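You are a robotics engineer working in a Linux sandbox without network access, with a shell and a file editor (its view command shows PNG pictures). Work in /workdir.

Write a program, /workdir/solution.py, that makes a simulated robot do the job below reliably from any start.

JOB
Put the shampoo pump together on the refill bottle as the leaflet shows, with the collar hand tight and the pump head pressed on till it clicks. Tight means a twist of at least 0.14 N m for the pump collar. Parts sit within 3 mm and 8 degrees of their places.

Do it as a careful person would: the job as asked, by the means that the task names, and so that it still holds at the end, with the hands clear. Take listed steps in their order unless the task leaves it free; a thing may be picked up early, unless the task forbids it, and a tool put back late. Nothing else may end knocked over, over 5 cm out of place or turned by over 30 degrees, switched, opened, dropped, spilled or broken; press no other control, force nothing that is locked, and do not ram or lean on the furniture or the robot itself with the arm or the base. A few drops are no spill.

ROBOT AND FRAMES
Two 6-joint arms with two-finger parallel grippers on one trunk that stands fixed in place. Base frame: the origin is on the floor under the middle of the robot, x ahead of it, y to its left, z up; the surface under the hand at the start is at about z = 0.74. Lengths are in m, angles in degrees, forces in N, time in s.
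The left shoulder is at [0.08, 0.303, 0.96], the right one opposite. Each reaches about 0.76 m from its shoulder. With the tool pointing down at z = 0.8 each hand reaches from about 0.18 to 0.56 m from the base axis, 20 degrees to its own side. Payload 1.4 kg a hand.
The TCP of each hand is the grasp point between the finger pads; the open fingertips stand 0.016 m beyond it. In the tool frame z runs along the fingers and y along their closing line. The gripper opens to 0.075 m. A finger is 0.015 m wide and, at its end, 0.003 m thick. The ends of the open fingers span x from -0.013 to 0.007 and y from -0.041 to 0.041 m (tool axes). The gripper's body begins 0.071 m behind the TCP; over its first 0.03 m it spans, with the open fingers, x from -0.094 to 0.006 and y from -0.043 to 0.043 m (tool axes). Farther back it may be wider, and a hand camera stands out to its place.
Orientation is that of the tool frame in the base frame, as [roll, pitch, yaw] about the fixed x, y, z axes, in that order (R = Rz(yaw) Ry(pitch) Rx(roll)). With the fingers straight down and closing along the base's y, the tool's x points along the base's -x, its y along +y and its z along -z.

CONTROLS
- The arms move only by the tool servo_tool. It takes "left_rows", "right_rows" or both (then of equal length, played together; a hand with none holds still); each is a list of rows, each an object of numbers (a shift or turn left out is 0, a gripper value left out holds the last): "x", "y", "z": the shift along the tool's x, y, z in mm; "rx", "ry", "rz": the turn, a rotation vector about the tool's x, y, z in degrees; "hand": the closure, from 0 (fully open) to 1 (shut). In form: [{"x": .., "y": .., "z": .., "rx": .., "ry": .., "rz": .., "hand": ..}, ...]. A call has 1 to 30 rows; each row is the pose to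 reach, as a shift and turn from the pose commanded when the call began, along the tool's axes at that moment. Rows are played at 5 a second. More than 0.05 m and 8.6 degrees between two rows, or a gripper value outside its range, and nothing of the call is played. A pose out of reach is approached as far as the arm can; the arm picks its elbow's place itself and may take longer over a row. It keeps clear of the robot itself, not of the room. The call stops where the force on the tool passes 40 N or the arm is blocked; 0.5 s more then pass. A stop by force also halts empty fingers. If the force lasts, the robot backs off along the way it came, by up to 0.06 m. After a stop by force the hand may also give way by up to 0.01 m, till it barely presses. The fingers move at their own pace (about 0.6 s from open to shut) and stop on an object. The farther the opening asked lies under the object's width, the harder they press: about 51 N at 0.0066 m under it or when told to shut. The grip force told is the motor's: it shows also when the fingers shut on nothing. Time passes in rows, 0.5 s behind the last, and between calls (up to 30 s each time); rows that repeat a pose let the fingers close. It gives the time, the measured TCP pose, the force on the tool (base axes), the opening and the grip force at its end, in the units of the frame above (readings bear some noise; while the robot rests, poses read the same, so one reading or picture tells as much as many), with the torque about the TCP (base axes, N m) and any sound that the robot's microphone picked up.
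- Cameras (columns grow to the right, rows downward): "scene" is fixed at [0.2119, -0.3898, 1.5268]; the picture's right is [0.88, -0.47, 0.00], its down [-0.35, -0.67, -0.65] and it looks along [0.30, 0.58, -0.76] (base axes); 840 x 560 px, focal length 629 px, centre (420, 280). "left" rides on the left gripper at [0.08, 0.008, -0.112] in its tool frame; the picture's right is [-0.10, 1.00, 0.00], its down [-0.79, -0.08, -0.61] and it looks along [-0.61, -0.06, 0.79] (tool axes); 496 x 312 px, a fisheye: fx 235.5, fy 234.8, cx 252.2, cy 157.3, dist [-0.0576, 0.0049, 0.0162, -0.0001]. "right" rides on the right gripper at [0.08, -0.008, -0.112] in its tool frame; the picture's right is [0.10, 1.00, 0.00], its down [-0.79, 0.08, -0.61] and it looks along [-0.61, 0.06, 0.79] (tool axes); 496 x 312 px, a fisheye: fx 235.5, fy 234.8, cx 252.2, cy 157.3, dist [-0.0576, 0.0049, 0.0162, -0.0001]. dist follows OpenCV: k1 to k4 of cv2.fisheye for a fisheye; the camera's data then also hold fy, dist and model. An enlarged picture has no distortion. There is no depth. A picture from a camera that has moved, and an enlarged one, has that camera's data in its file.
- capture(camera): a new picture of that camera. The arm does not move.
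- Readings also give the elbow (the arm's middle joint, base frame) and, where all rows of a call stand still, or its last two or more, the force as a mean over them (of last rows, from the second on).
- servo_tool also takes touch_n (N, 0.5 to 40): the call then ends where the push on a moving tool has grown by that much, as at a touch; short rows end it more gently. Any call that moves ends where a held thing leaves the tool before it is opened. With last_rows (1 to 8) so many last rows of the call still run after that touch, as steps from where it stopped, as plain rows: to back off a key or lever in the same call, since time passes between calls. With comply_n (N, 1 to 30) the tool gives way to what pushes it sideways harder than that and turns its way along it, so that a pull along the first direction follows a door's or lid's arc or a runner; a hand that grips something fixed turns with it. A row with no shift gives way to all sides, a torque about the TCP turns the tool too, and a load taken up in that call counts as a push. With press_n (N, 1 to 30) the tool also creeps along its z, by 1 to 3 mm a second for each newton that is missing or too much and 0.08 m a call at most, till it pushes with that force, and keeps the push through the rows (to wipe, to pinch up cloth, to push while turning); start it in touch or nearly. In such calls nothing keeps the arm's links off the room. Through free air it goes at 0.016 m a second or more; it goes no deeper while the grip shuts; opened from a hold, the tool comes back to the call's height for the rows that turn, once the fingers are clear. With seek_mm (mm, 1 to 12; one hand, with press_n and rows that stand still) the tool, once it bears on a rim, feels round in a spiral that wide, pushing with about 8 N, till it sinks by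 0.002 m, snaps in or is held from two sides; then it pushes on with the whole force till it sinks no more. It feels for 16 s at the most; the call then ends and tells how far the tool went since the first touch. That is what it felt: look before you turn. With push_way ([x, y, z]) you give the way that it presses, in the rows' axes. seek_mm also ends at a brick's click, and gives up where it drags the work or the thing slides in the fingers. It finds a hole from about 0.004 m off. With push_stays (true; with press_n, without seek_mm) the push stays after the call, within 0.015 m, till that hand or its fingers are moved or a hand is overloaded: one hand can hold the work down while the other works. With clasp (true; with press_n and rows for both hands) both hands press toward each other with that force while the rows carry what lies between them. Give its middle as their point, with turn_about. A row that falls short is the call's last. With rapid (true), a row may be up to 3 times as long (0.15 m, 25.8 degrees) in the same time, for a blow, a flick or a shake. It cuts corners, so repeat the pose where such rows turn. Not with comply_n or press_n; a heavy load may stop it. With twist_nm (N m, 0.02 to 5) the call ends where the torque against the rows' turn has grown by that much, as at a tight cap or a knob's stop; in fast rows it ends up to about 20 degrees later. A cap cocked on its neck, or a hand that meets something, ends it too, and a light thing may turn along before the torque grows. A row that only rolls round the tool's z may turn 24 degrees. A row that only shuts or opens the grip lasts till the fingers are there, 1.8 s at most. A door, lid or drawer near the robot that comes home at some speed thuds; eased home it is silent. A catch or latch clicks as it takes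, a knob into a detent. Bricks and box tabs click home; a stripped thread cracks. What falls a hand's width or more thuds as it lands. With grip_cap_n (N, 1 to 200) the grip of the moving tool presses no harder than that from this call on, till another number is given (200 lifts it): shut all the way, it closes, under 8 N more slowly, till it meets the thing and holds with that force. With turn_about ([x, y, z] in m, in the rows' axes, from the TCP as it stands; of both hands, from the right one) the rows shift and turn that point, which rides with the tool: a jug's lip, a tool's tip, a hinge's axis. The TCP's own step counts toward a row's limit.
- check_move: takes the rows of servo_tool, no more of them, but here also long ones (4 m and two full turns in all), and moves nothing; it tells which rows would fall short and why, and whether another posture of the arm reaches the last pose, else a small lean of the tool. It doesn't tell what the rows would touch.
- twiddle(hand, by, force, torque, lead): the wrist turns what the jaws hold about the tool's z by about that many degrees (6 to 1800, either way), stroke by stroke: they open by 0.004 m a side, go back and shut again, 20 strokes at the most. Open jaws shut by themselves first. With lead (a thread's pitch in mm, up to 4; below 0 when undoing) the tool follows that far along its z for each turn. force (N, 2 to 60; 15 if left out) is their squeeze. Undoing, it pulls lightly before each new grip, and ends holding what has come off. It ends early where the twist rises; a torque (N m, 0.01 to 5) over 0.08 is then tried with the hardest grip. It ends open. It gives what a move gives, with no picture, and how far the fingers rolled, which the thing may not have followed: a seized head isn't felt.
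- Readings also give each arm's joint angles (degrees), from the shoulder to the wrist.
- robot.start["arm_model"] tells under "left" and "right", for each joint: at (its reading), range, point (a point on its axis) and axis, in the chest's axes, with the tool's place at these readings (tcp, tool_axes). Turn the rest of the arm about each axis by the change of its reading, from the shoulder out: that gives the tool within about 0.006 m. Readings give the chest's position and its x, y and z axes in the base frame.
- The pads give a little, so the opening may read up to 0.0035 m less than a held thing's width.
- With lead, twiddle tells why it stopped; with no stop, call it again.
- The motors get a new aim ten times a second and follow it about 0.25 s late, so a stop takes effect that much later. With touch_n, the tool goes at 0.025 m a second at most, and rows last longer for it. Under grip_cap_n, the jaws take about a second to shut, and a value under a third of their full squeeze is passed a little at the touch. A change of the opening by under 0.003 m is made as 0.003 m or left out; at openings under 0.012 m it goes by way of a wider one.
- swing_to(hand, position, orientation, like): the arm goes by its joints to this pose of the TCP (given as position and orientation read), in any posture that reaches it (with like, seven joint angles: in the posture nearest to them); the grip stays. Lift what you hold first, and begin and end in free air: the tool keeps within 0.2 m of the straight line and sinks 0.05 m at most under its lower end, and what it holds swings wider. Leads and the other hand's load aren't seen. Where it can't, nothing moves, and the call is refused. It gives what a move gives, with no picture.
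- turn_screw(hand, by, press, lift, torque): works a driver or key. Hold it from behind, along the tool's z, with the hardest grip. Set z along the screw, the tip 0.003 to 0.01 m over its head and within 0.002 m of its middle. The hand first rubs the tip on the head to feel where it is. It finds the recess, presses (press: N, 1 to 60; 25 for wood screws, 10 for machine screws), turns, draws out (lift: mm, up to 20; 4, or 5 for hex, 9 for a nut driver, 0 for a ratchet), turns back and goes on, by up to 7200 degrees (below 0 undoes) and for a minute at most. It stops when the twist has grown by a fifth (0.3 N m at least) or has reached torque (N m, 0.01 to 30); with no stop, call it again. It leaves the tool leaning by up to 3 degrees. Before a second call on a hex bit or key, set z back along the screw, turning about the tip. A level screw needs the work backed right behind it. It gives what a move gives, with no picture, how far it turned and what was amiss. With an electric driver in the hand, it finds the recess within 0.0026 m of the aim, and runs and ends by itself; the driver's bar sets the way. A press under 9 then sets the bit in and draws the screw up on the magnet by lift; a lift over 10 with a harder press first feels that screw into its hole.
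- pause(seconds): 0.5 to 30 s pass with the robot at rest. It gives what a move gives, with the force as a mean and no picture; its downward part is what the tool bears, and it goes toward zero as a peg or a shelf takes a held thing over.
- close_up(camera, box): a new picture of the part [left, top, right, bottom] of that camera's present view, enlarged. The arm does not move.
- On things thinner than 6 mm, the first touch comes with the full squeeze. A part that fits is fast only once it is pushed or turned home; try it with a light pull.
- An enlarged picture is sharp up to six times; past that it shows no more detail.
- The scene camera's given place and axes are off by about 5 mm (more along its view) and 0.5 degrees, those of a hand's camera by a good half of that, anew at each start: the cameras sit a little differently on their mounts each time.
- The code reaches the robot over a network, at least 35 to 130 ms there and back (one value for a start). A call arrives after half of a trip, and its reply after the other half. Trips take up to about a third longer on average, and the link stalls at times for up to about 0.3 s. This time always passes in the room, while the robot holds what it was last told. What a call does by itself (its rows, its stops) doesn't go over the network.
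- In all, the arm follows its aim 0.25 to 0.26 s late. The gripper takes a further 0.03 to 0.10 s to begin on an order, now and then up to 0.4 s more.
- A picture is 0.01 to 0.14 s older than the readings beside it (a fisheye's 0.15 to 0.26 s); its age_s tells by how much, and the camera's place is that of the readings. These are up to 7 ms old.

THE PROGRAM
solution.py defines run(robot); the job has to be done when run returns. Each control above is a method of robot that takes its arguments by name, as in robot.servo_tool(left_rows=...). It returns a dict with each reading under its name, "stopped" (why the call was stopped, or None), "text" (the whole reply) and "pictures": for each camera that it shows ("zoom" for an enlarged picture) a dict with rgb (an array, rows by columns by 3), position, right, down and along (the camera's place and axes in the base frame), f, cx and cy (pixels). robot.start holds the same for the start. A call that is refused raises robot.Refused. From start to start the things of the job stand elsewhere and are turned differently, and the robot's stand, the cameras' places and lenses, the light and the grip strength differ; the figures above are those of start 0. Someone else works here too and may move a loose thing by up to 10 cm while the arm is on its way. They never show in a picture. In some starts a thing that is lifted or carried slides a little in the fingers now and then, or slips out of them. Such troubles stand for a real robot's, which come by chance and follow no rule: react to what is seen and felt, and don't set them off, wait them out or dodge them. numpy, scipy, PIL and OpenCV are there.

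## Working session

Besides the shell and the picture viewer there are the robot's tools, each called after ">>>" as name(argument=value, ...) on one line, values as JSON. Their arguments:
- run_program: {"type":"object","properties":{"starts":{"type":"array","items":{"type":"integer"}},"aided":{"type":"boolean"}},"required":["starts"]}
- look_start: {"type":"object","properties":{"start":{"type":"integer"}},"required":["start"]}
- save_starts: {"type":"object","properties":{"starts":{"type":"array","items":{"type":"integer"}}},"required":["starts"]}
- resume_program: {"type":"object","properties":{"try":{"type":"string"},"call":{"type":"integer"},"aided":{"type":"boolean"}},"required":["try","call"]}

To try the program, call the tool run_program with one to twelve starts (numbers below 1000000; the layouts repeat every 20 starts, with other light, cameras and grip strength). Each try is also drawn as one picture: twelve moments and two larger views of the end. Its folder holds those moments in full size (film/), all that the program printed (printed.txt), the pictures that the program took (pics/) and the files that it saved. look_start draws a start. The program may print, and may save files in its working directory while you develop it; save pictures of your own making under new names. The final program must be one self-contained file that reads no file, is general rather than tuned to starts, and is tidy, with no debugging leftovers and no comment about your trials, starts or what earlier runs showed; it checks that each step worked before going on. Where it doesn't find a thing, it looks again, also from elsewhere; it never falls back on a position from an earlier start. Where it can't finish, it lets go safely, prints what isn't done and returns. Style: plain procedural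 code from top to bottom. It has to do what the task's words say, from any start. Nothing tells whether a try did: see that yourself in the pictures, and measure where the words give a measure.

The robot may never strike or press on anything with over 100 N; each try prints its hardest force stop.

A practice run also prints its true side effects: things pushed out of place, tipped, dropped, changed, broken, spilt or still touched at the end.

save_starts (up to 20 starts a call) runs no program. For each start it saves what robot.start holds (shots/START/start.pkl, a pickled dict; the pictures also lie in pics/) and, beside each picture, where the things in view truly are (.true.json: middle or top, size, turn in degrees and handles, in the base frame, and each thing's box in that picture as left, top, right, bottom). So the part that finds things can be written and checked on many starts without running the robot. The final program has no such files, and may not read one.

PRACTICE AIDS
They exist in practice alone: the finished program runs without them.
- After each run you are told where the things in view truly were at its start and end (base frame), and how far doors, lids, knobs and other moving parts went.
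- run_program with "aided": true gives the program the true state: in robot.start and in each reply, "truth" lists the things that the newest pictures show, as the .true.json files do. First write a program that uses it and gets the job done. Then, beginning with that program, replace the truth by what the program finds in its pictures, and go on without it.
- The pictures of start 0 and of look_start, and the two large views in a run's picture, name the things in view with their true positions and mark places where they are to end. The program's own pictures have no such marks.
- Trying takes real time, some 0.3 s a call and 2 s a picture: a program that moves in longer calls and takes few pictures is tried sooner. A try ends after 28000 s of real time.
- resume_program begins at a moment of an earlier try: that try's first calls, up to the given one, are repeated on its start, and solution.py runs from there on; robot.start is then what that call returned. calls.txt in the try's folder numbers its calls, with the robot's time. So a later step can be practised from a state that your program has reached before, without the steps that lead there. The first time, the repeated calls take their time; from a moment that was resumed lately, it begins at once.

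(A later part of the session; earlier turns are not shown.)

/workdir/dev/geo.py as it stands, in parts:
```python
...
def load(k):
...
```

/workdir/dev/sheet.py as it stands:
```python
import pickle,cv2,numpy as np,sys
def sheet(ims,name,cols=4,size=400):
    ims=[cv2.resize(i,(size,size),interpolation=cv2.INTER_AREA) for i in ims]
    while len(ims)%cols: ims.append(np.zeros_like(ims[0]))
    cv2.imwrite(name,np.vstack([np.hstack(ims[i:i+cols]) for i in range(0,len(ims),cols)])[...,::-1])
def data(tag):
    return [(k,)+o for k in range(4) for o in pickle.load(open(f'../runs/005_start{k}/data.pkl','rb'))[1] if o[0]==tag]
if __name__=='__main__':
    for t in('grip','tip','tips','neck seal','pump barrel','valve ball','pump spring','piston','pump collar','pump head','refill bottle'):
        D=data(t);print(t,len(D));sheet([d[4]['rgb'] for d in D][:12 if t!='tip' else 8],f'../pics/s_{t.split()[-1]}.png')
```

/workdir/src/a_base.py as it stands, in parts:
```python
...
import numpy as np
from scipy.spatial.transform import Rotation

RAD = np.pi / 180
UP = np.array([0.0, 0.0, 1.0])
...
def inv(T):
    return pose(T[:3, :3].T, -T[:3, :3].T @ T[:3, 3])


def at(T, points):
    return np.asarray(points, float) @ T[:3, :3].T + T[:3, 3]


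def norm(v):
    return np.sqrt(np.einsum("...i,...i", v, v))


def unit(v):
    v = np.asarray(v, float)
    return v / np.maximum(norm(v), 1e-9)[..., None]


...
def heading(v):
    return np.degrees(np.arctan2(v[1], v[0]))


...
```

View /workdir/pics/v.png

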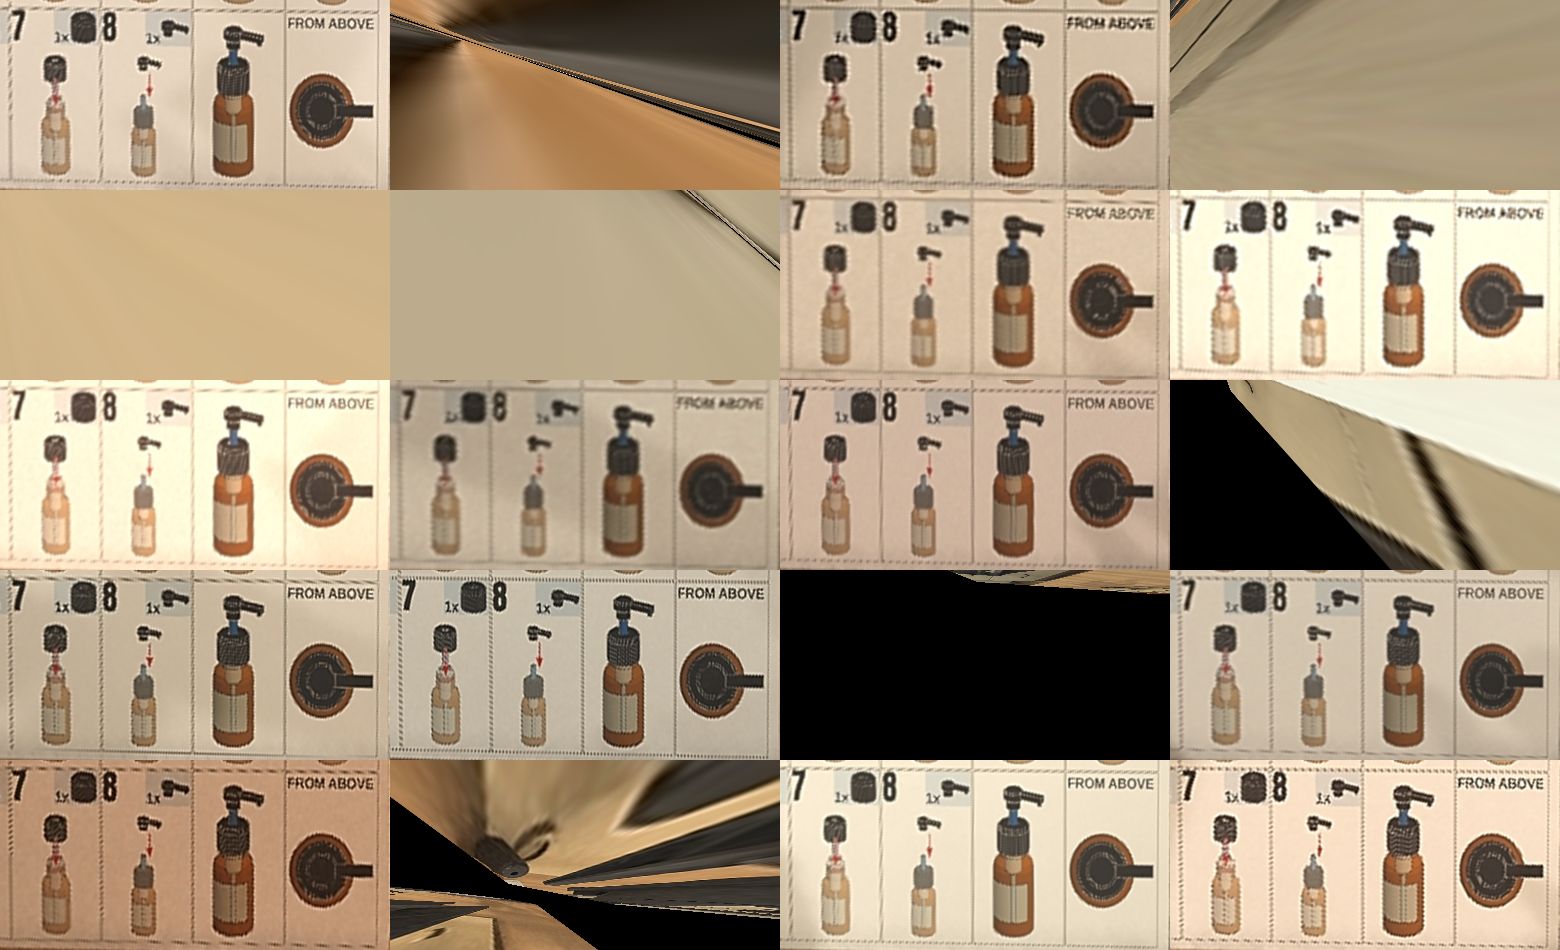

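View /workdir/pics/s_barrel.png

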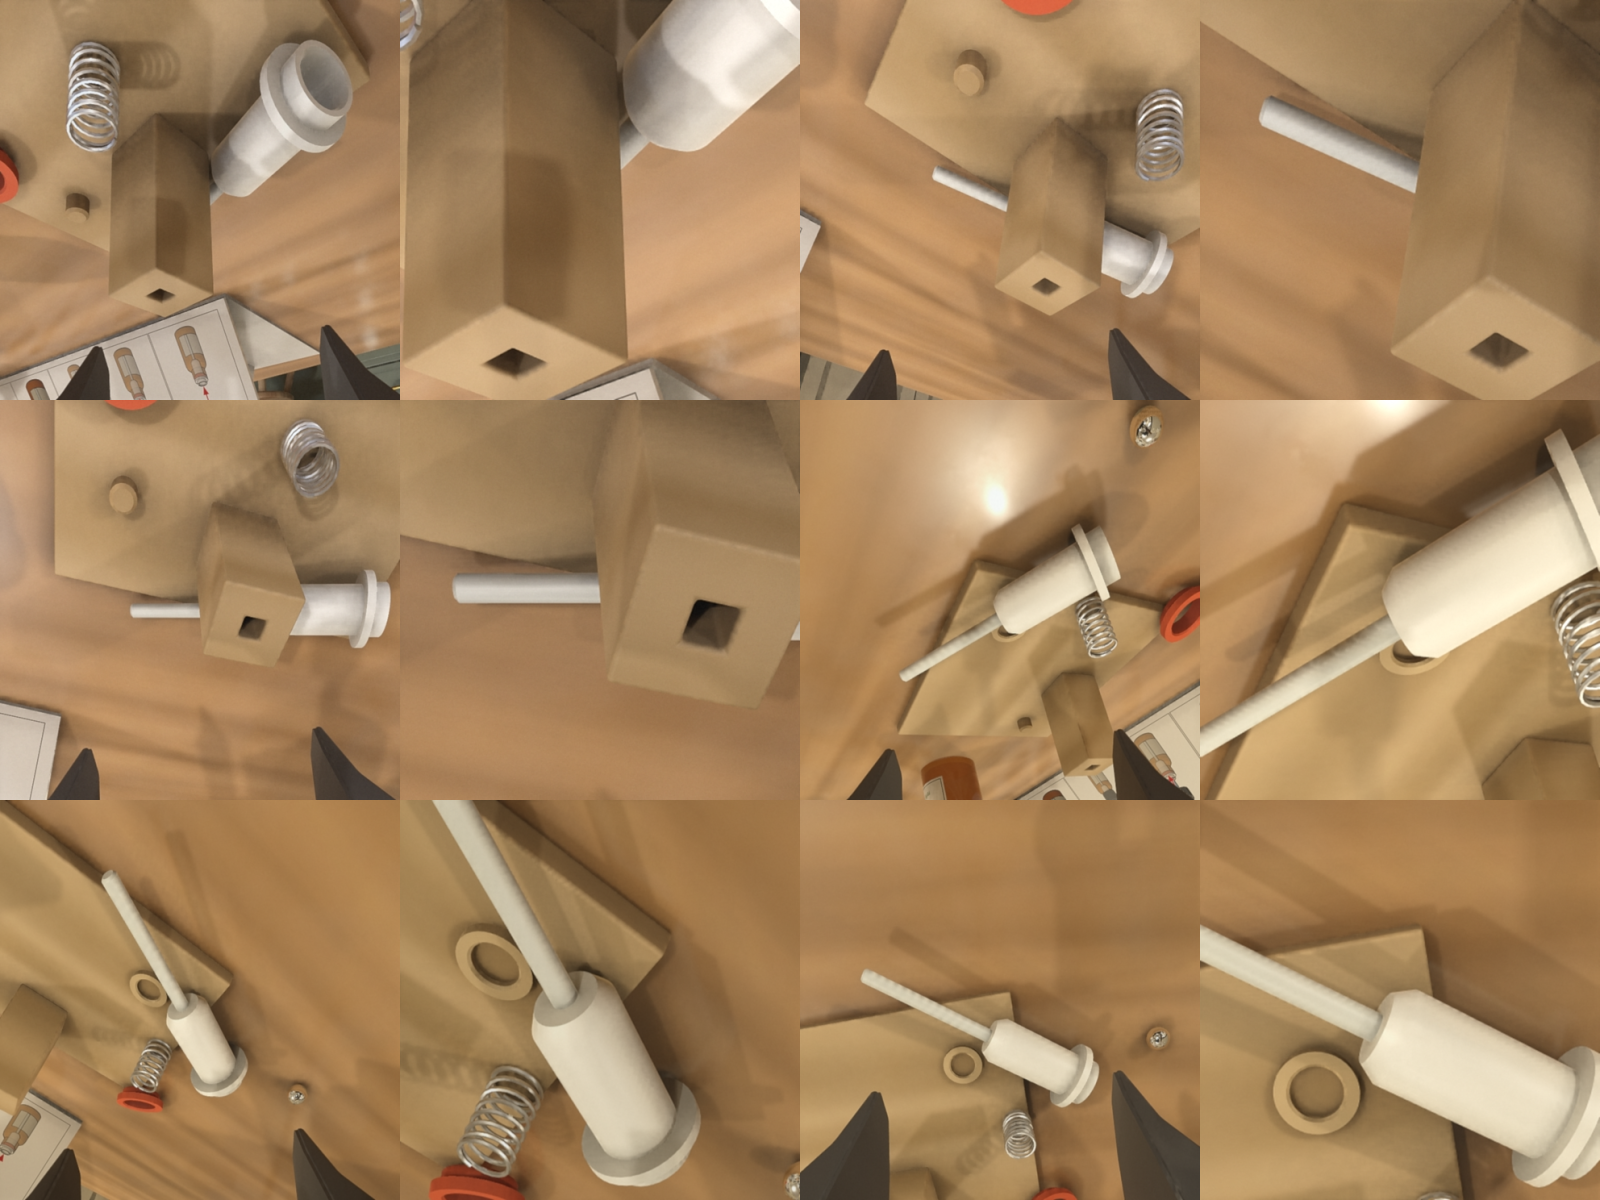

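View /workdir/pics/s_seal.png

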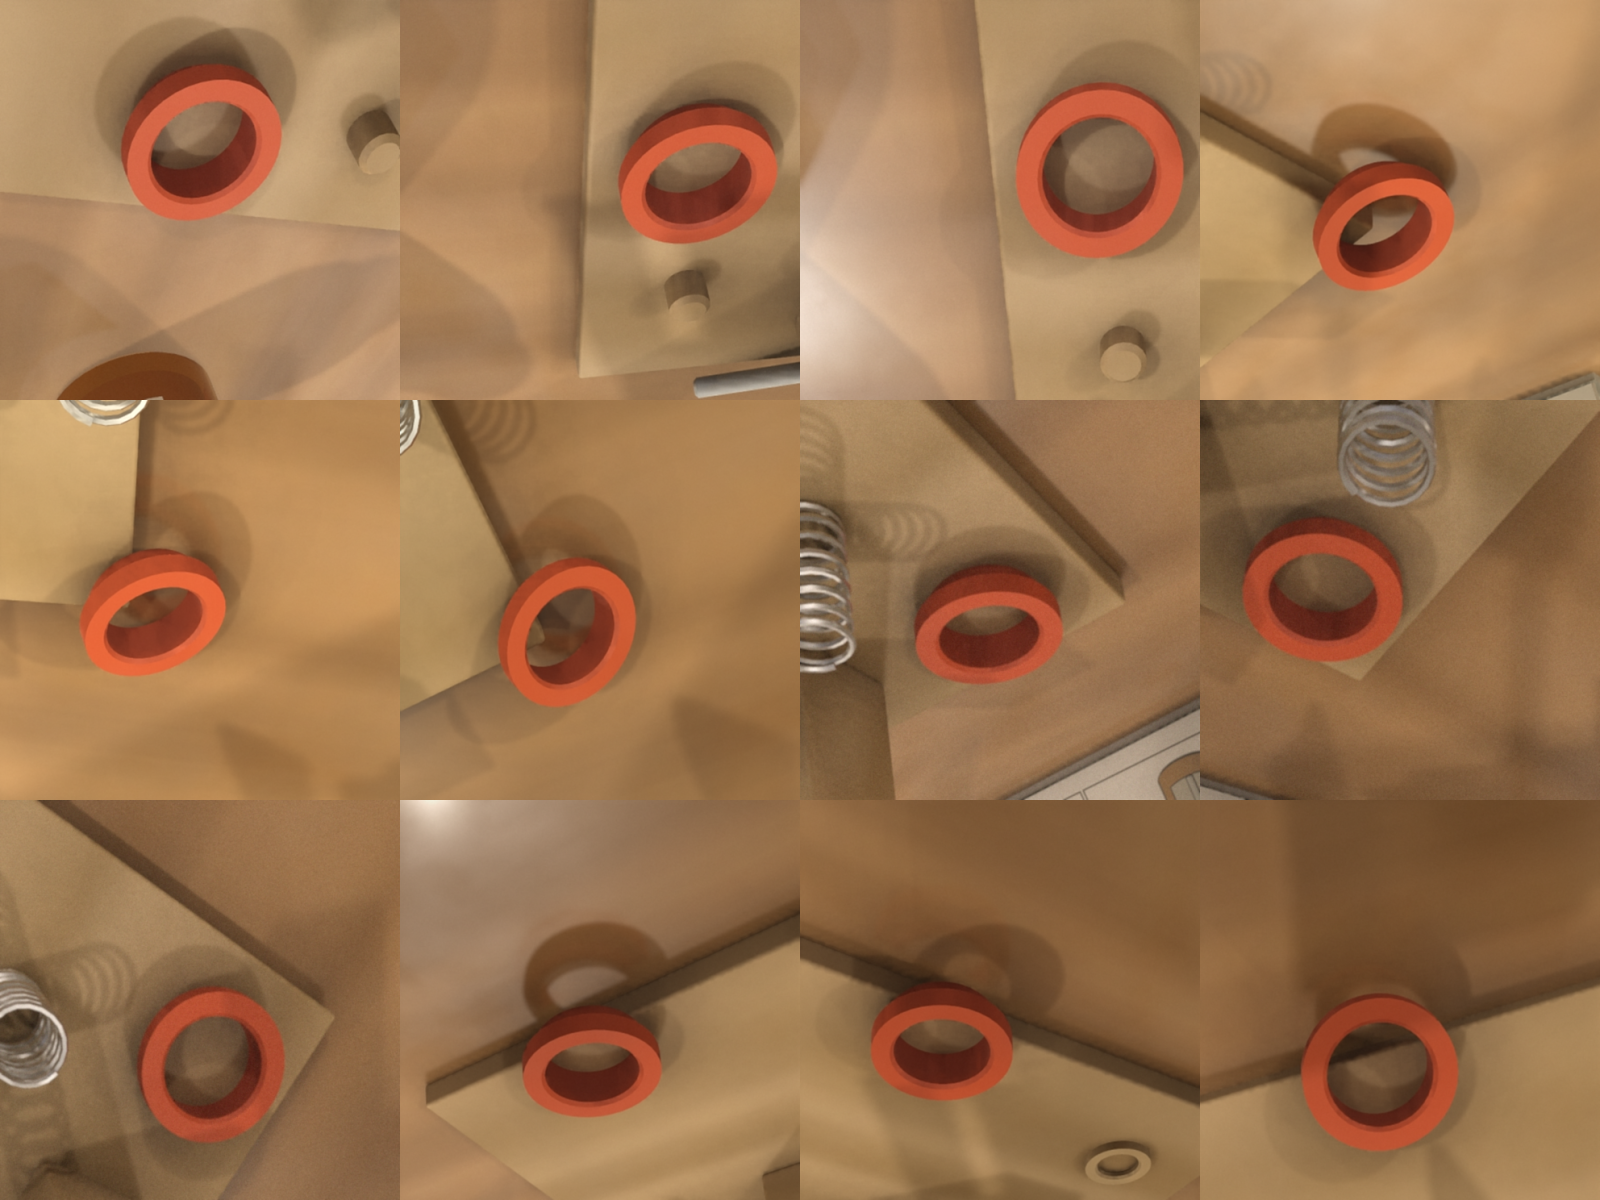

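View /workdir/pics/s_head.png

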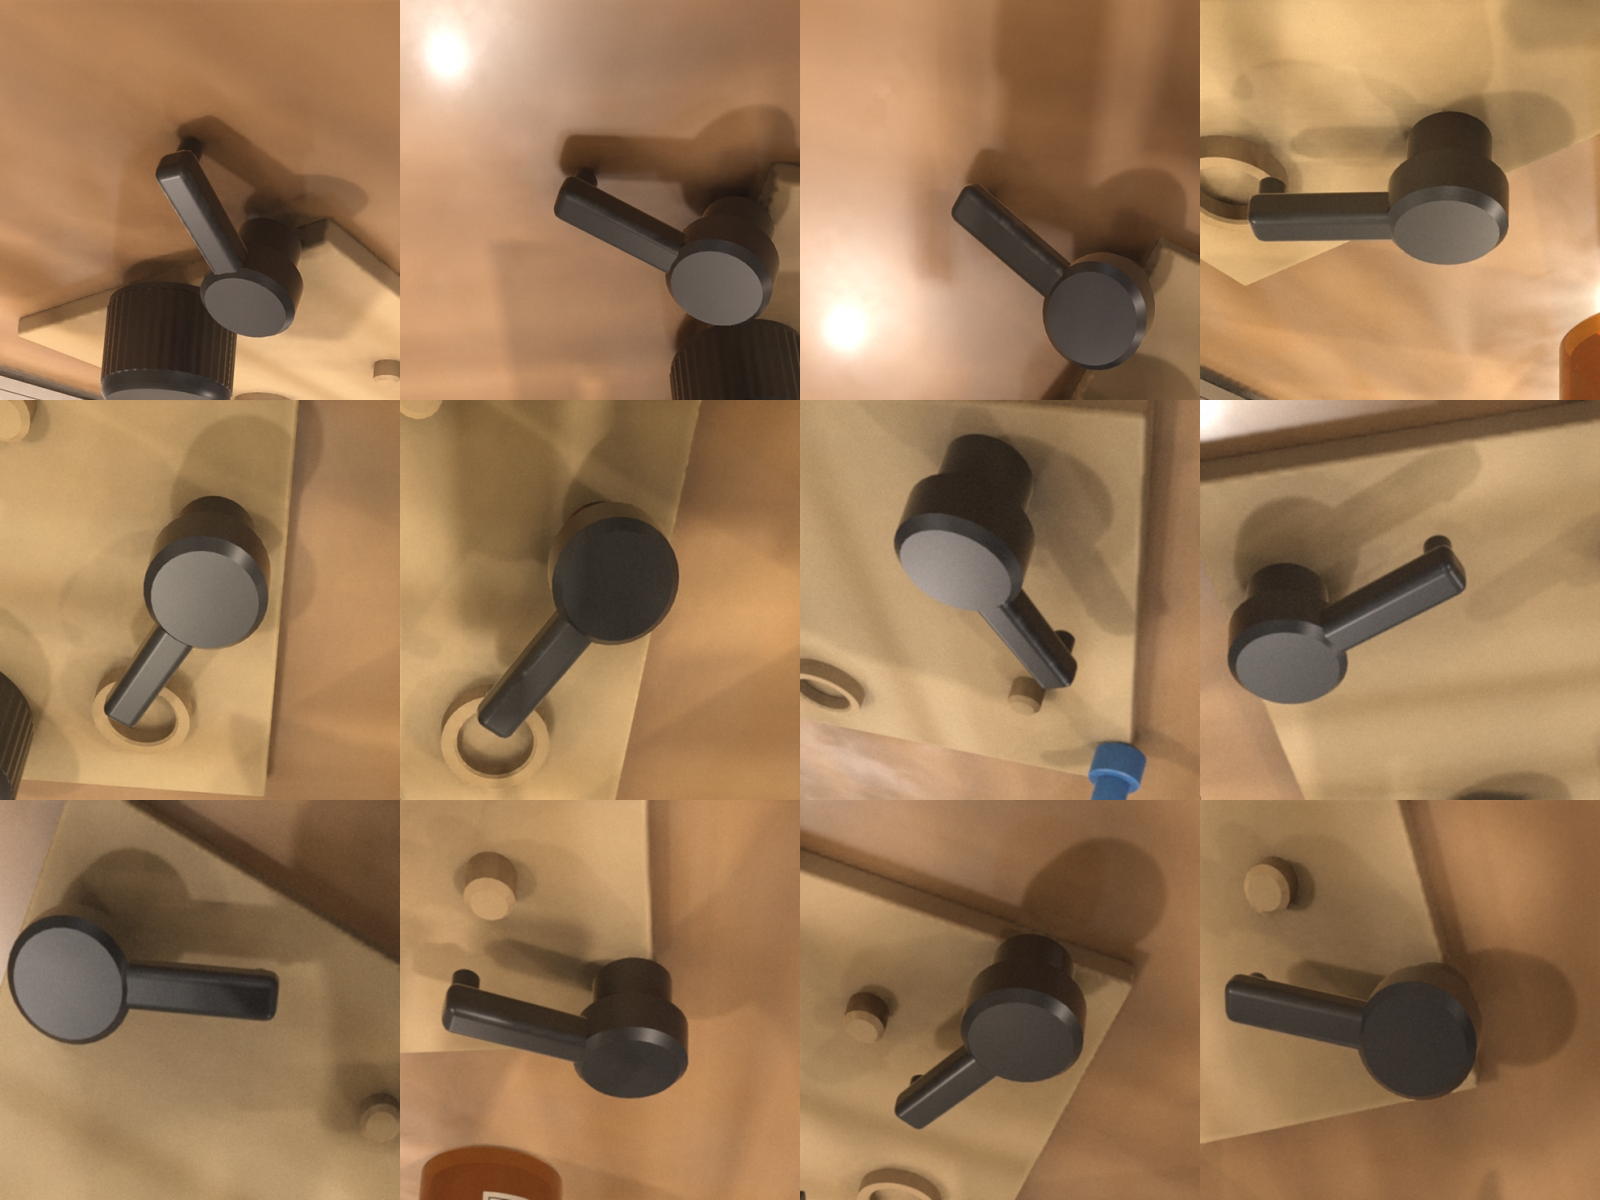

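View /workdir/pics/s_bottle.png

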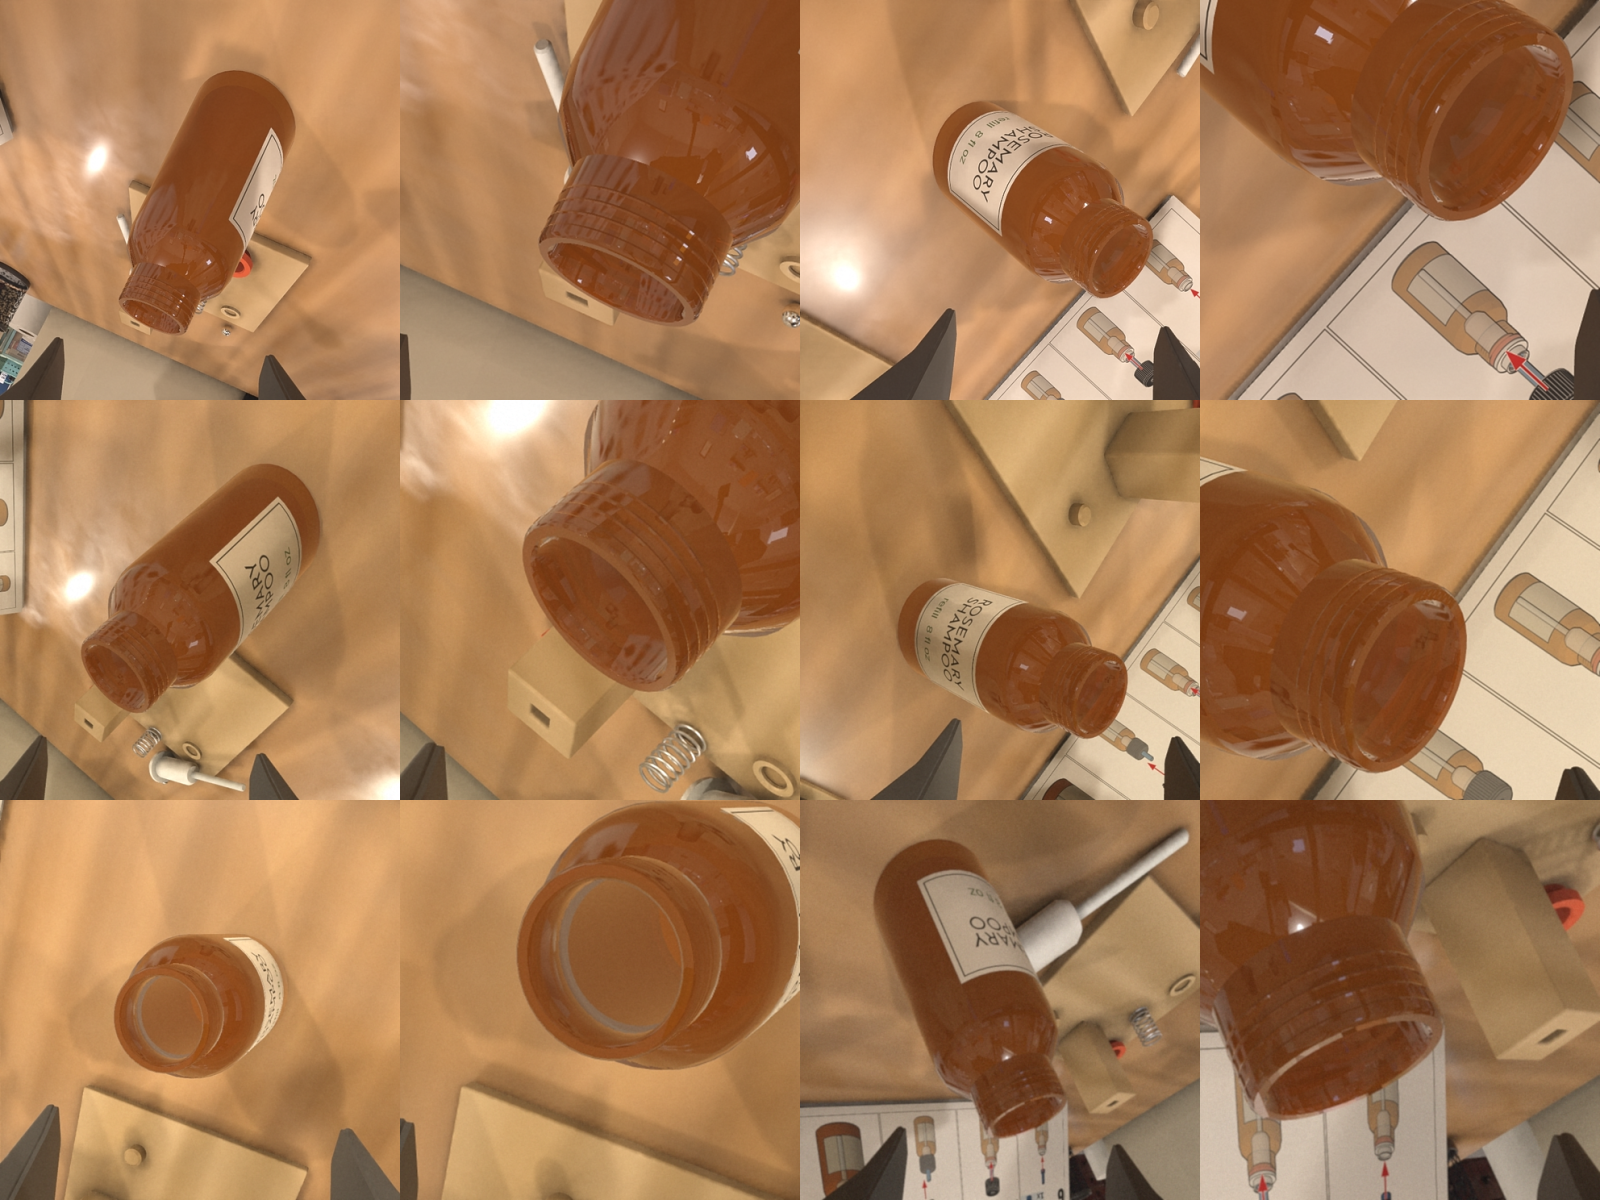

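View /workdir/pics/s_grip.png

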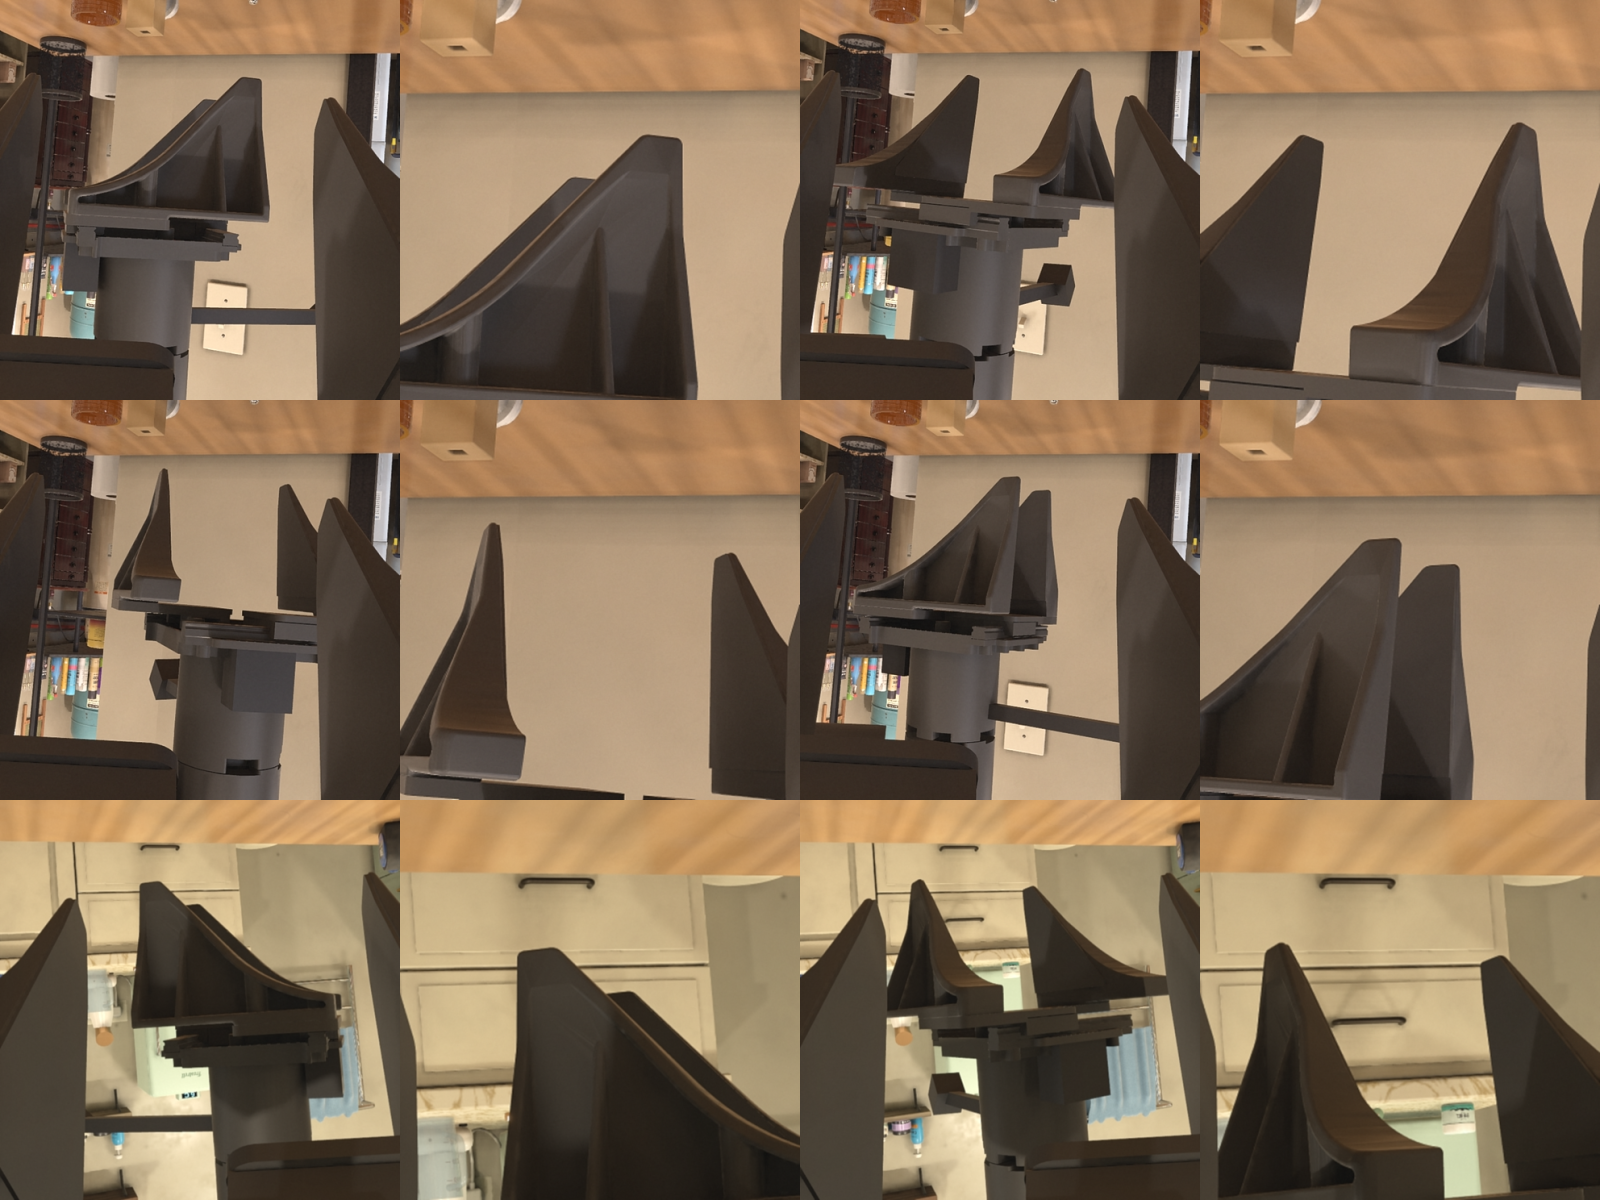

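```bash
cd /workdir; cat > src/c_shape.py <<'E'


# ---------------------------------------------------------------- shapes

CELL = 0.25


def box(low, high):
    return np.array(list(itertools.product(*zip(low, high))), float)


def solid(profile=(), blocks=(), spacing=1.5):
    """A body made of a closed (radius, height) profile turned about z and of convex blocks.

    Its edges are listed as rows of point, tangent and the normals of the two faces that meet there.
    """
    ring = np.array(profile, float).reshape(-1, 2)
    body = {"profile": ring, "normals": unit(np.roll(ring, -1, 0) - ring)[:, ::-1] * [1, -1],
            "planes": [], "spacing": spacing}
    edges = []
    for (r, z), before, after in zip(ring, np.roll(body["normals"], 1, 0), body["normals"]):
        a = np.linspace(0, 2 * np.pi, int(2 * np.pi * r / spacing), endpoint=False)
        out = np.c_[np.cos(a), np.sin(a), 0 * a]
        edges.append(np.stack([out * r + UP * z, np.cross(UP, out), out * before[0] + UP * before[1],
                               out * after[0] + UP * after[1]], 1))
    if len(ring):
        body["field"] = profile_field(ring)
    for corners in blocks:
        hull = ConvexHull(corners)
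        normals = hull.equations[:, :3]
        body["planes"].append(np.unique(hull.equations.round(4), axis=0))
        for face, k in np.ndindex(hull.neighbors.shape):
            other = hull.neighbors[face, k]
            if face < other and normals[face] @ normals[other] < 0.9999:
                a, b = hull.points[np.delete(hull.simplices[face], k)]
                edges.append([[p, unit(b - a), normals[face], normals[other]] for p in dots(a, b, spacing)])
    edges = np.concatenate(edges)
    body["edges"] = edges[distance(body, edges[:, 0] + 0.4 * (edges[:, 2] + edges[:, 3])) > 0.1]
    body["middle"] = (edges[:, 0].min(0) + edges[:, 0].max(0)) / 2
    body["radius"] = norm(edges[:, 0] - body["middle"]).max()
    return body


def dots(a, b, spacing):
    count = max(int(norm(b - a) / spacing + 0.5), 1)
    return a + (np.arange(count)[:, None] + 0.5) / count * (b - a)


def profile_field(ring):
    """Signed distances to a profile on a grid that reaches 5 mm beyond it."""
    r, z = np.meshgrid(np.arange(0, ring[:, 0].max() + 5, CELL), np.arange(-5, ring[:, 1].max() + 5, CELL))
    grid = np.stack([r, z], -1)
    nearest, inside = np.full(r.shape, np.inf), np.zeros(r.shape, bool)
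    for a, b in zip(ring, np.roll(ring, -1, 0)):
        if a[0] or b[0]:
            t = np.clip((grid - a) @ (b - a) / ((b - a) @ (b - a)), 0, 1)
            nearest = np.minimum(nearest, norm(grid - a - t[..., None] * (b - a)))
        if a[1] != b[1]:
            inside ^= ((a[1] > z) != (b[1] > z)) & (r < a[0] + (z - a[1]) * (b[0] - a[0]) / (b[1] - a[1]))
    return np.where(inside, -nearest, nearest)


def distance(body, points):
    """Signed distance from points in the body's frame to the body."""
    d = np.full(points.shape[:-1], np.inf)
    if "field" in body:
        r, z = np.hypot(points[..., 0], points[..., 1]) / CELL, (points[..., 2] + 5) / CELL
        rows, columns = body["field"].shape
        i, j = np.minimum(np.maximum(z, 0), rows - 1), np.minimum(r, columns - 1)
        d = body["field"][(i + 0.5).astype(int), (j + 0.5).astype(int)] + 0.9 * CELL * np.hypot(z - i, r - j)
    for planes in body["planes"]:
        d = np.minimum(d, (points @ planes[:, :3].T + planes[:, 3]).max(-1))
    return d


def outline(body, eye):
    """The edges that face an eye in the body's frame: points, tangents, outward ways, and which are contours."""
    point, tangent, first, second = body["edges"].transpose(1, 0, 2)
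    sight = unit(eye - point)
    a, b = (sight * first).sum(1), (sight * second).sum(1)
    contour = (a > 0) != (b > 0)
    keep = contour | ((np.minimum(a, b) > 0.2) & ((first * second).sum(1) < 0.8))
    rows = [(point[keep], tangent[keep], (first + second)[keep], contour[keep])]
    ring, away = body["profile"], np.hypot(eye[0], eye[1])
    for start, end, (out, up) in zip(ring, np.roll(ring, -1, 0), body["normals"]):
        c = (out * start[0] + up * (start[1] - eye[2])) / (out * away + 1e-9)
        if out > 0.05 and abs(c) < 1:
            along = dots(start, end, body["spacing"])
            for a in heading(eye) * RAD + np.arccos(c) * np.array([-1, 1]):
                frame, ones = np.array([[np.cos(a), np.sin(a), 0], UP]), np.ones((len(along), 1))
                rows.append((along @ frame, ones * ([-up, out] @ frame), ones * ([out, up] @ frame), ones[:, 0] > 0))
    return [np.concatenate(column) for column in zip(*rows)]


def hidden(points, eye, body, T, margin):
    """Which points have the body at T, grown by margin, between them and the eye."""
    points, eye = at(inv(T), points), at(inv(T), eye)
    way, length = unit(eye - points), norm(eye - points)
    nearest = ((body["middle"] - points) * way).sum(1)
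    half = (body["radius"] + max(margin, 0)) ** 2 - norm(body["middle"] - points) ** 2 + nearest ** 2
    half = np.sqrt(np.maximum(half, 0))
    t, end = np.maximum(nearest - half, 0.7), np.minimum(nearest + half, length)
    blocked = np.zeros(len(points), bool)
    live = np.flatnonzero(t < end)
    while len(live):
        d = distance(body, points[live] + t[live, None] * way[live]) - margin
        blocked[live[d < 0]] = True
        t[live] += np.maximum(d, 1.2)
        live = live[(d >= 0) & (t[live] < end[live])]
    return blocked
E
sed -i 's/^from scipy.spatial.transform import Rotation/from scipy.spatial import ConvexHull\nfrom scipy.spatial.transform import Rotation/' src/a_base.py
cd dev; cat > m1.py <<'E'
from geo import *
for k in range(4):
    truth,V=load(k)
    for n in('neck seal','pump barrel','pump spring','piston','pump collar','pump head','refill bottle','valve ball'):
        t=truth.get(n)
        print(k,n,t and (t['centre'],t['yaw'],t['tilt']),sum(v['tag']==n for v in V),end='; ')
    print()
truth,V=load(1)
ims=[]
for k,n,i in((1,'piston',0),(2,'piston',0),(0,'piston',1),(0,'pump collar',0),(1,'pump collar',1),(2,'pump collar',2),(0,'pump spring',0),(3,'pump spring',1),(1,'valve ball',0),(2,'valve ball',1),(0,'tip',0),(0,'tips',0)):
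    ims.append([v for v in load(k)[1] if v['tag']==n][i]['rgb'])
sheet(ims,'../pics/v.png')
E
python3 m1.py
```

```text
0 neck seal ([0.496, 0.26, 0.753], 87.0, 0) 3; 0 pump barrel ([0.58, 0.337, 0.759], -163.0, 83) 6; 0 pump spring ([0.511, 0.335, 0.763], 21.0, 0) 3; 0 piston ([0.471, -0.007, 0.773], -134.0, 0) 3; 0 pump collar ([0.505, -0.138, 0.766], 87.0, 0) 3; 0 pump head ([0.441, -0.161, 0.752], -112.0, 21) 3; 0 refill bottle ([0.518, 0.146, 0.801], -103.0, 0) 4; 0 valve ball ([0.468, 0.438, 0.746], -165.0, 0) 3; 
1 neck seal ([0.577, 0.255, 0.75], 115.0, 20) 3; 1 pump barrel ([0.447, 0.221, 0.761], -29.0, 93) 6; 1 pump spring ([0.508, 0.236, 0.763], -7.0, 0) 3; 1 piston ([0.568, -0.323, 0.748], -176.0, 95) 3; 1 pump collar ([0.568, -0.221, 0.766], 81.0, 0) 3; 1 pump head ([0.528, -0.147, 0.76], -36.0, 0) 3; 1 refill bottle ([0.527, -0.008, 0.801], -68.0, 0) 6; 1 valve ball ([0.463, 0.32, 0.746], -110.0, 0) 3; 
2 neck seal ([0.563, 0.378, 0.753], -23.0, 0) 3; 2 pump barrel ([0.474, 0.208, 0.751], 80.0, 83) 6; 2 pump spring ([0.515, 0.364, 0.763], -13.0, 0) 3; 2 piston ([0.437, -0.017, 0.773], -1.0, 0) 3; 2 pump collar ([0.594, -0.086, 0.764], -118.0, 18) 3; 2 pump head ([0.463, -0.119, 0.76], 115.0, 0) 3; 2 refill bottle ([0.51, 0.134, 0.801], -100.0, 0) 4; 2 valve ball ([0.429, 0.33, 0.746], -141.0, 0) 3; 
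3 neck seal ([0.443, 0.34, 0.753], -94.0, 0) 3; 3 pump barrel ([0.59, 0.421, 0.755], 64.0, 87) 6; 3 pump spring ([0.542, 0.472, 0.749], -1.0, 90) 3; 3 piston ([0.57, -0.026, 0.773], 110.0, 0) 3; 3 pump collar ([0.491, -0.059, 0.766], -10.0, 0) 3; 3 pump head ([0.459, 0.044, 0.76], -26.0, 0) 3; 3 refill bottle ([0.508, 0.17, 0.801], -77.0, 0) 4; 3 valve ball ([0.482, 0.495, 0.746], 47.0, 0) 3; 
```

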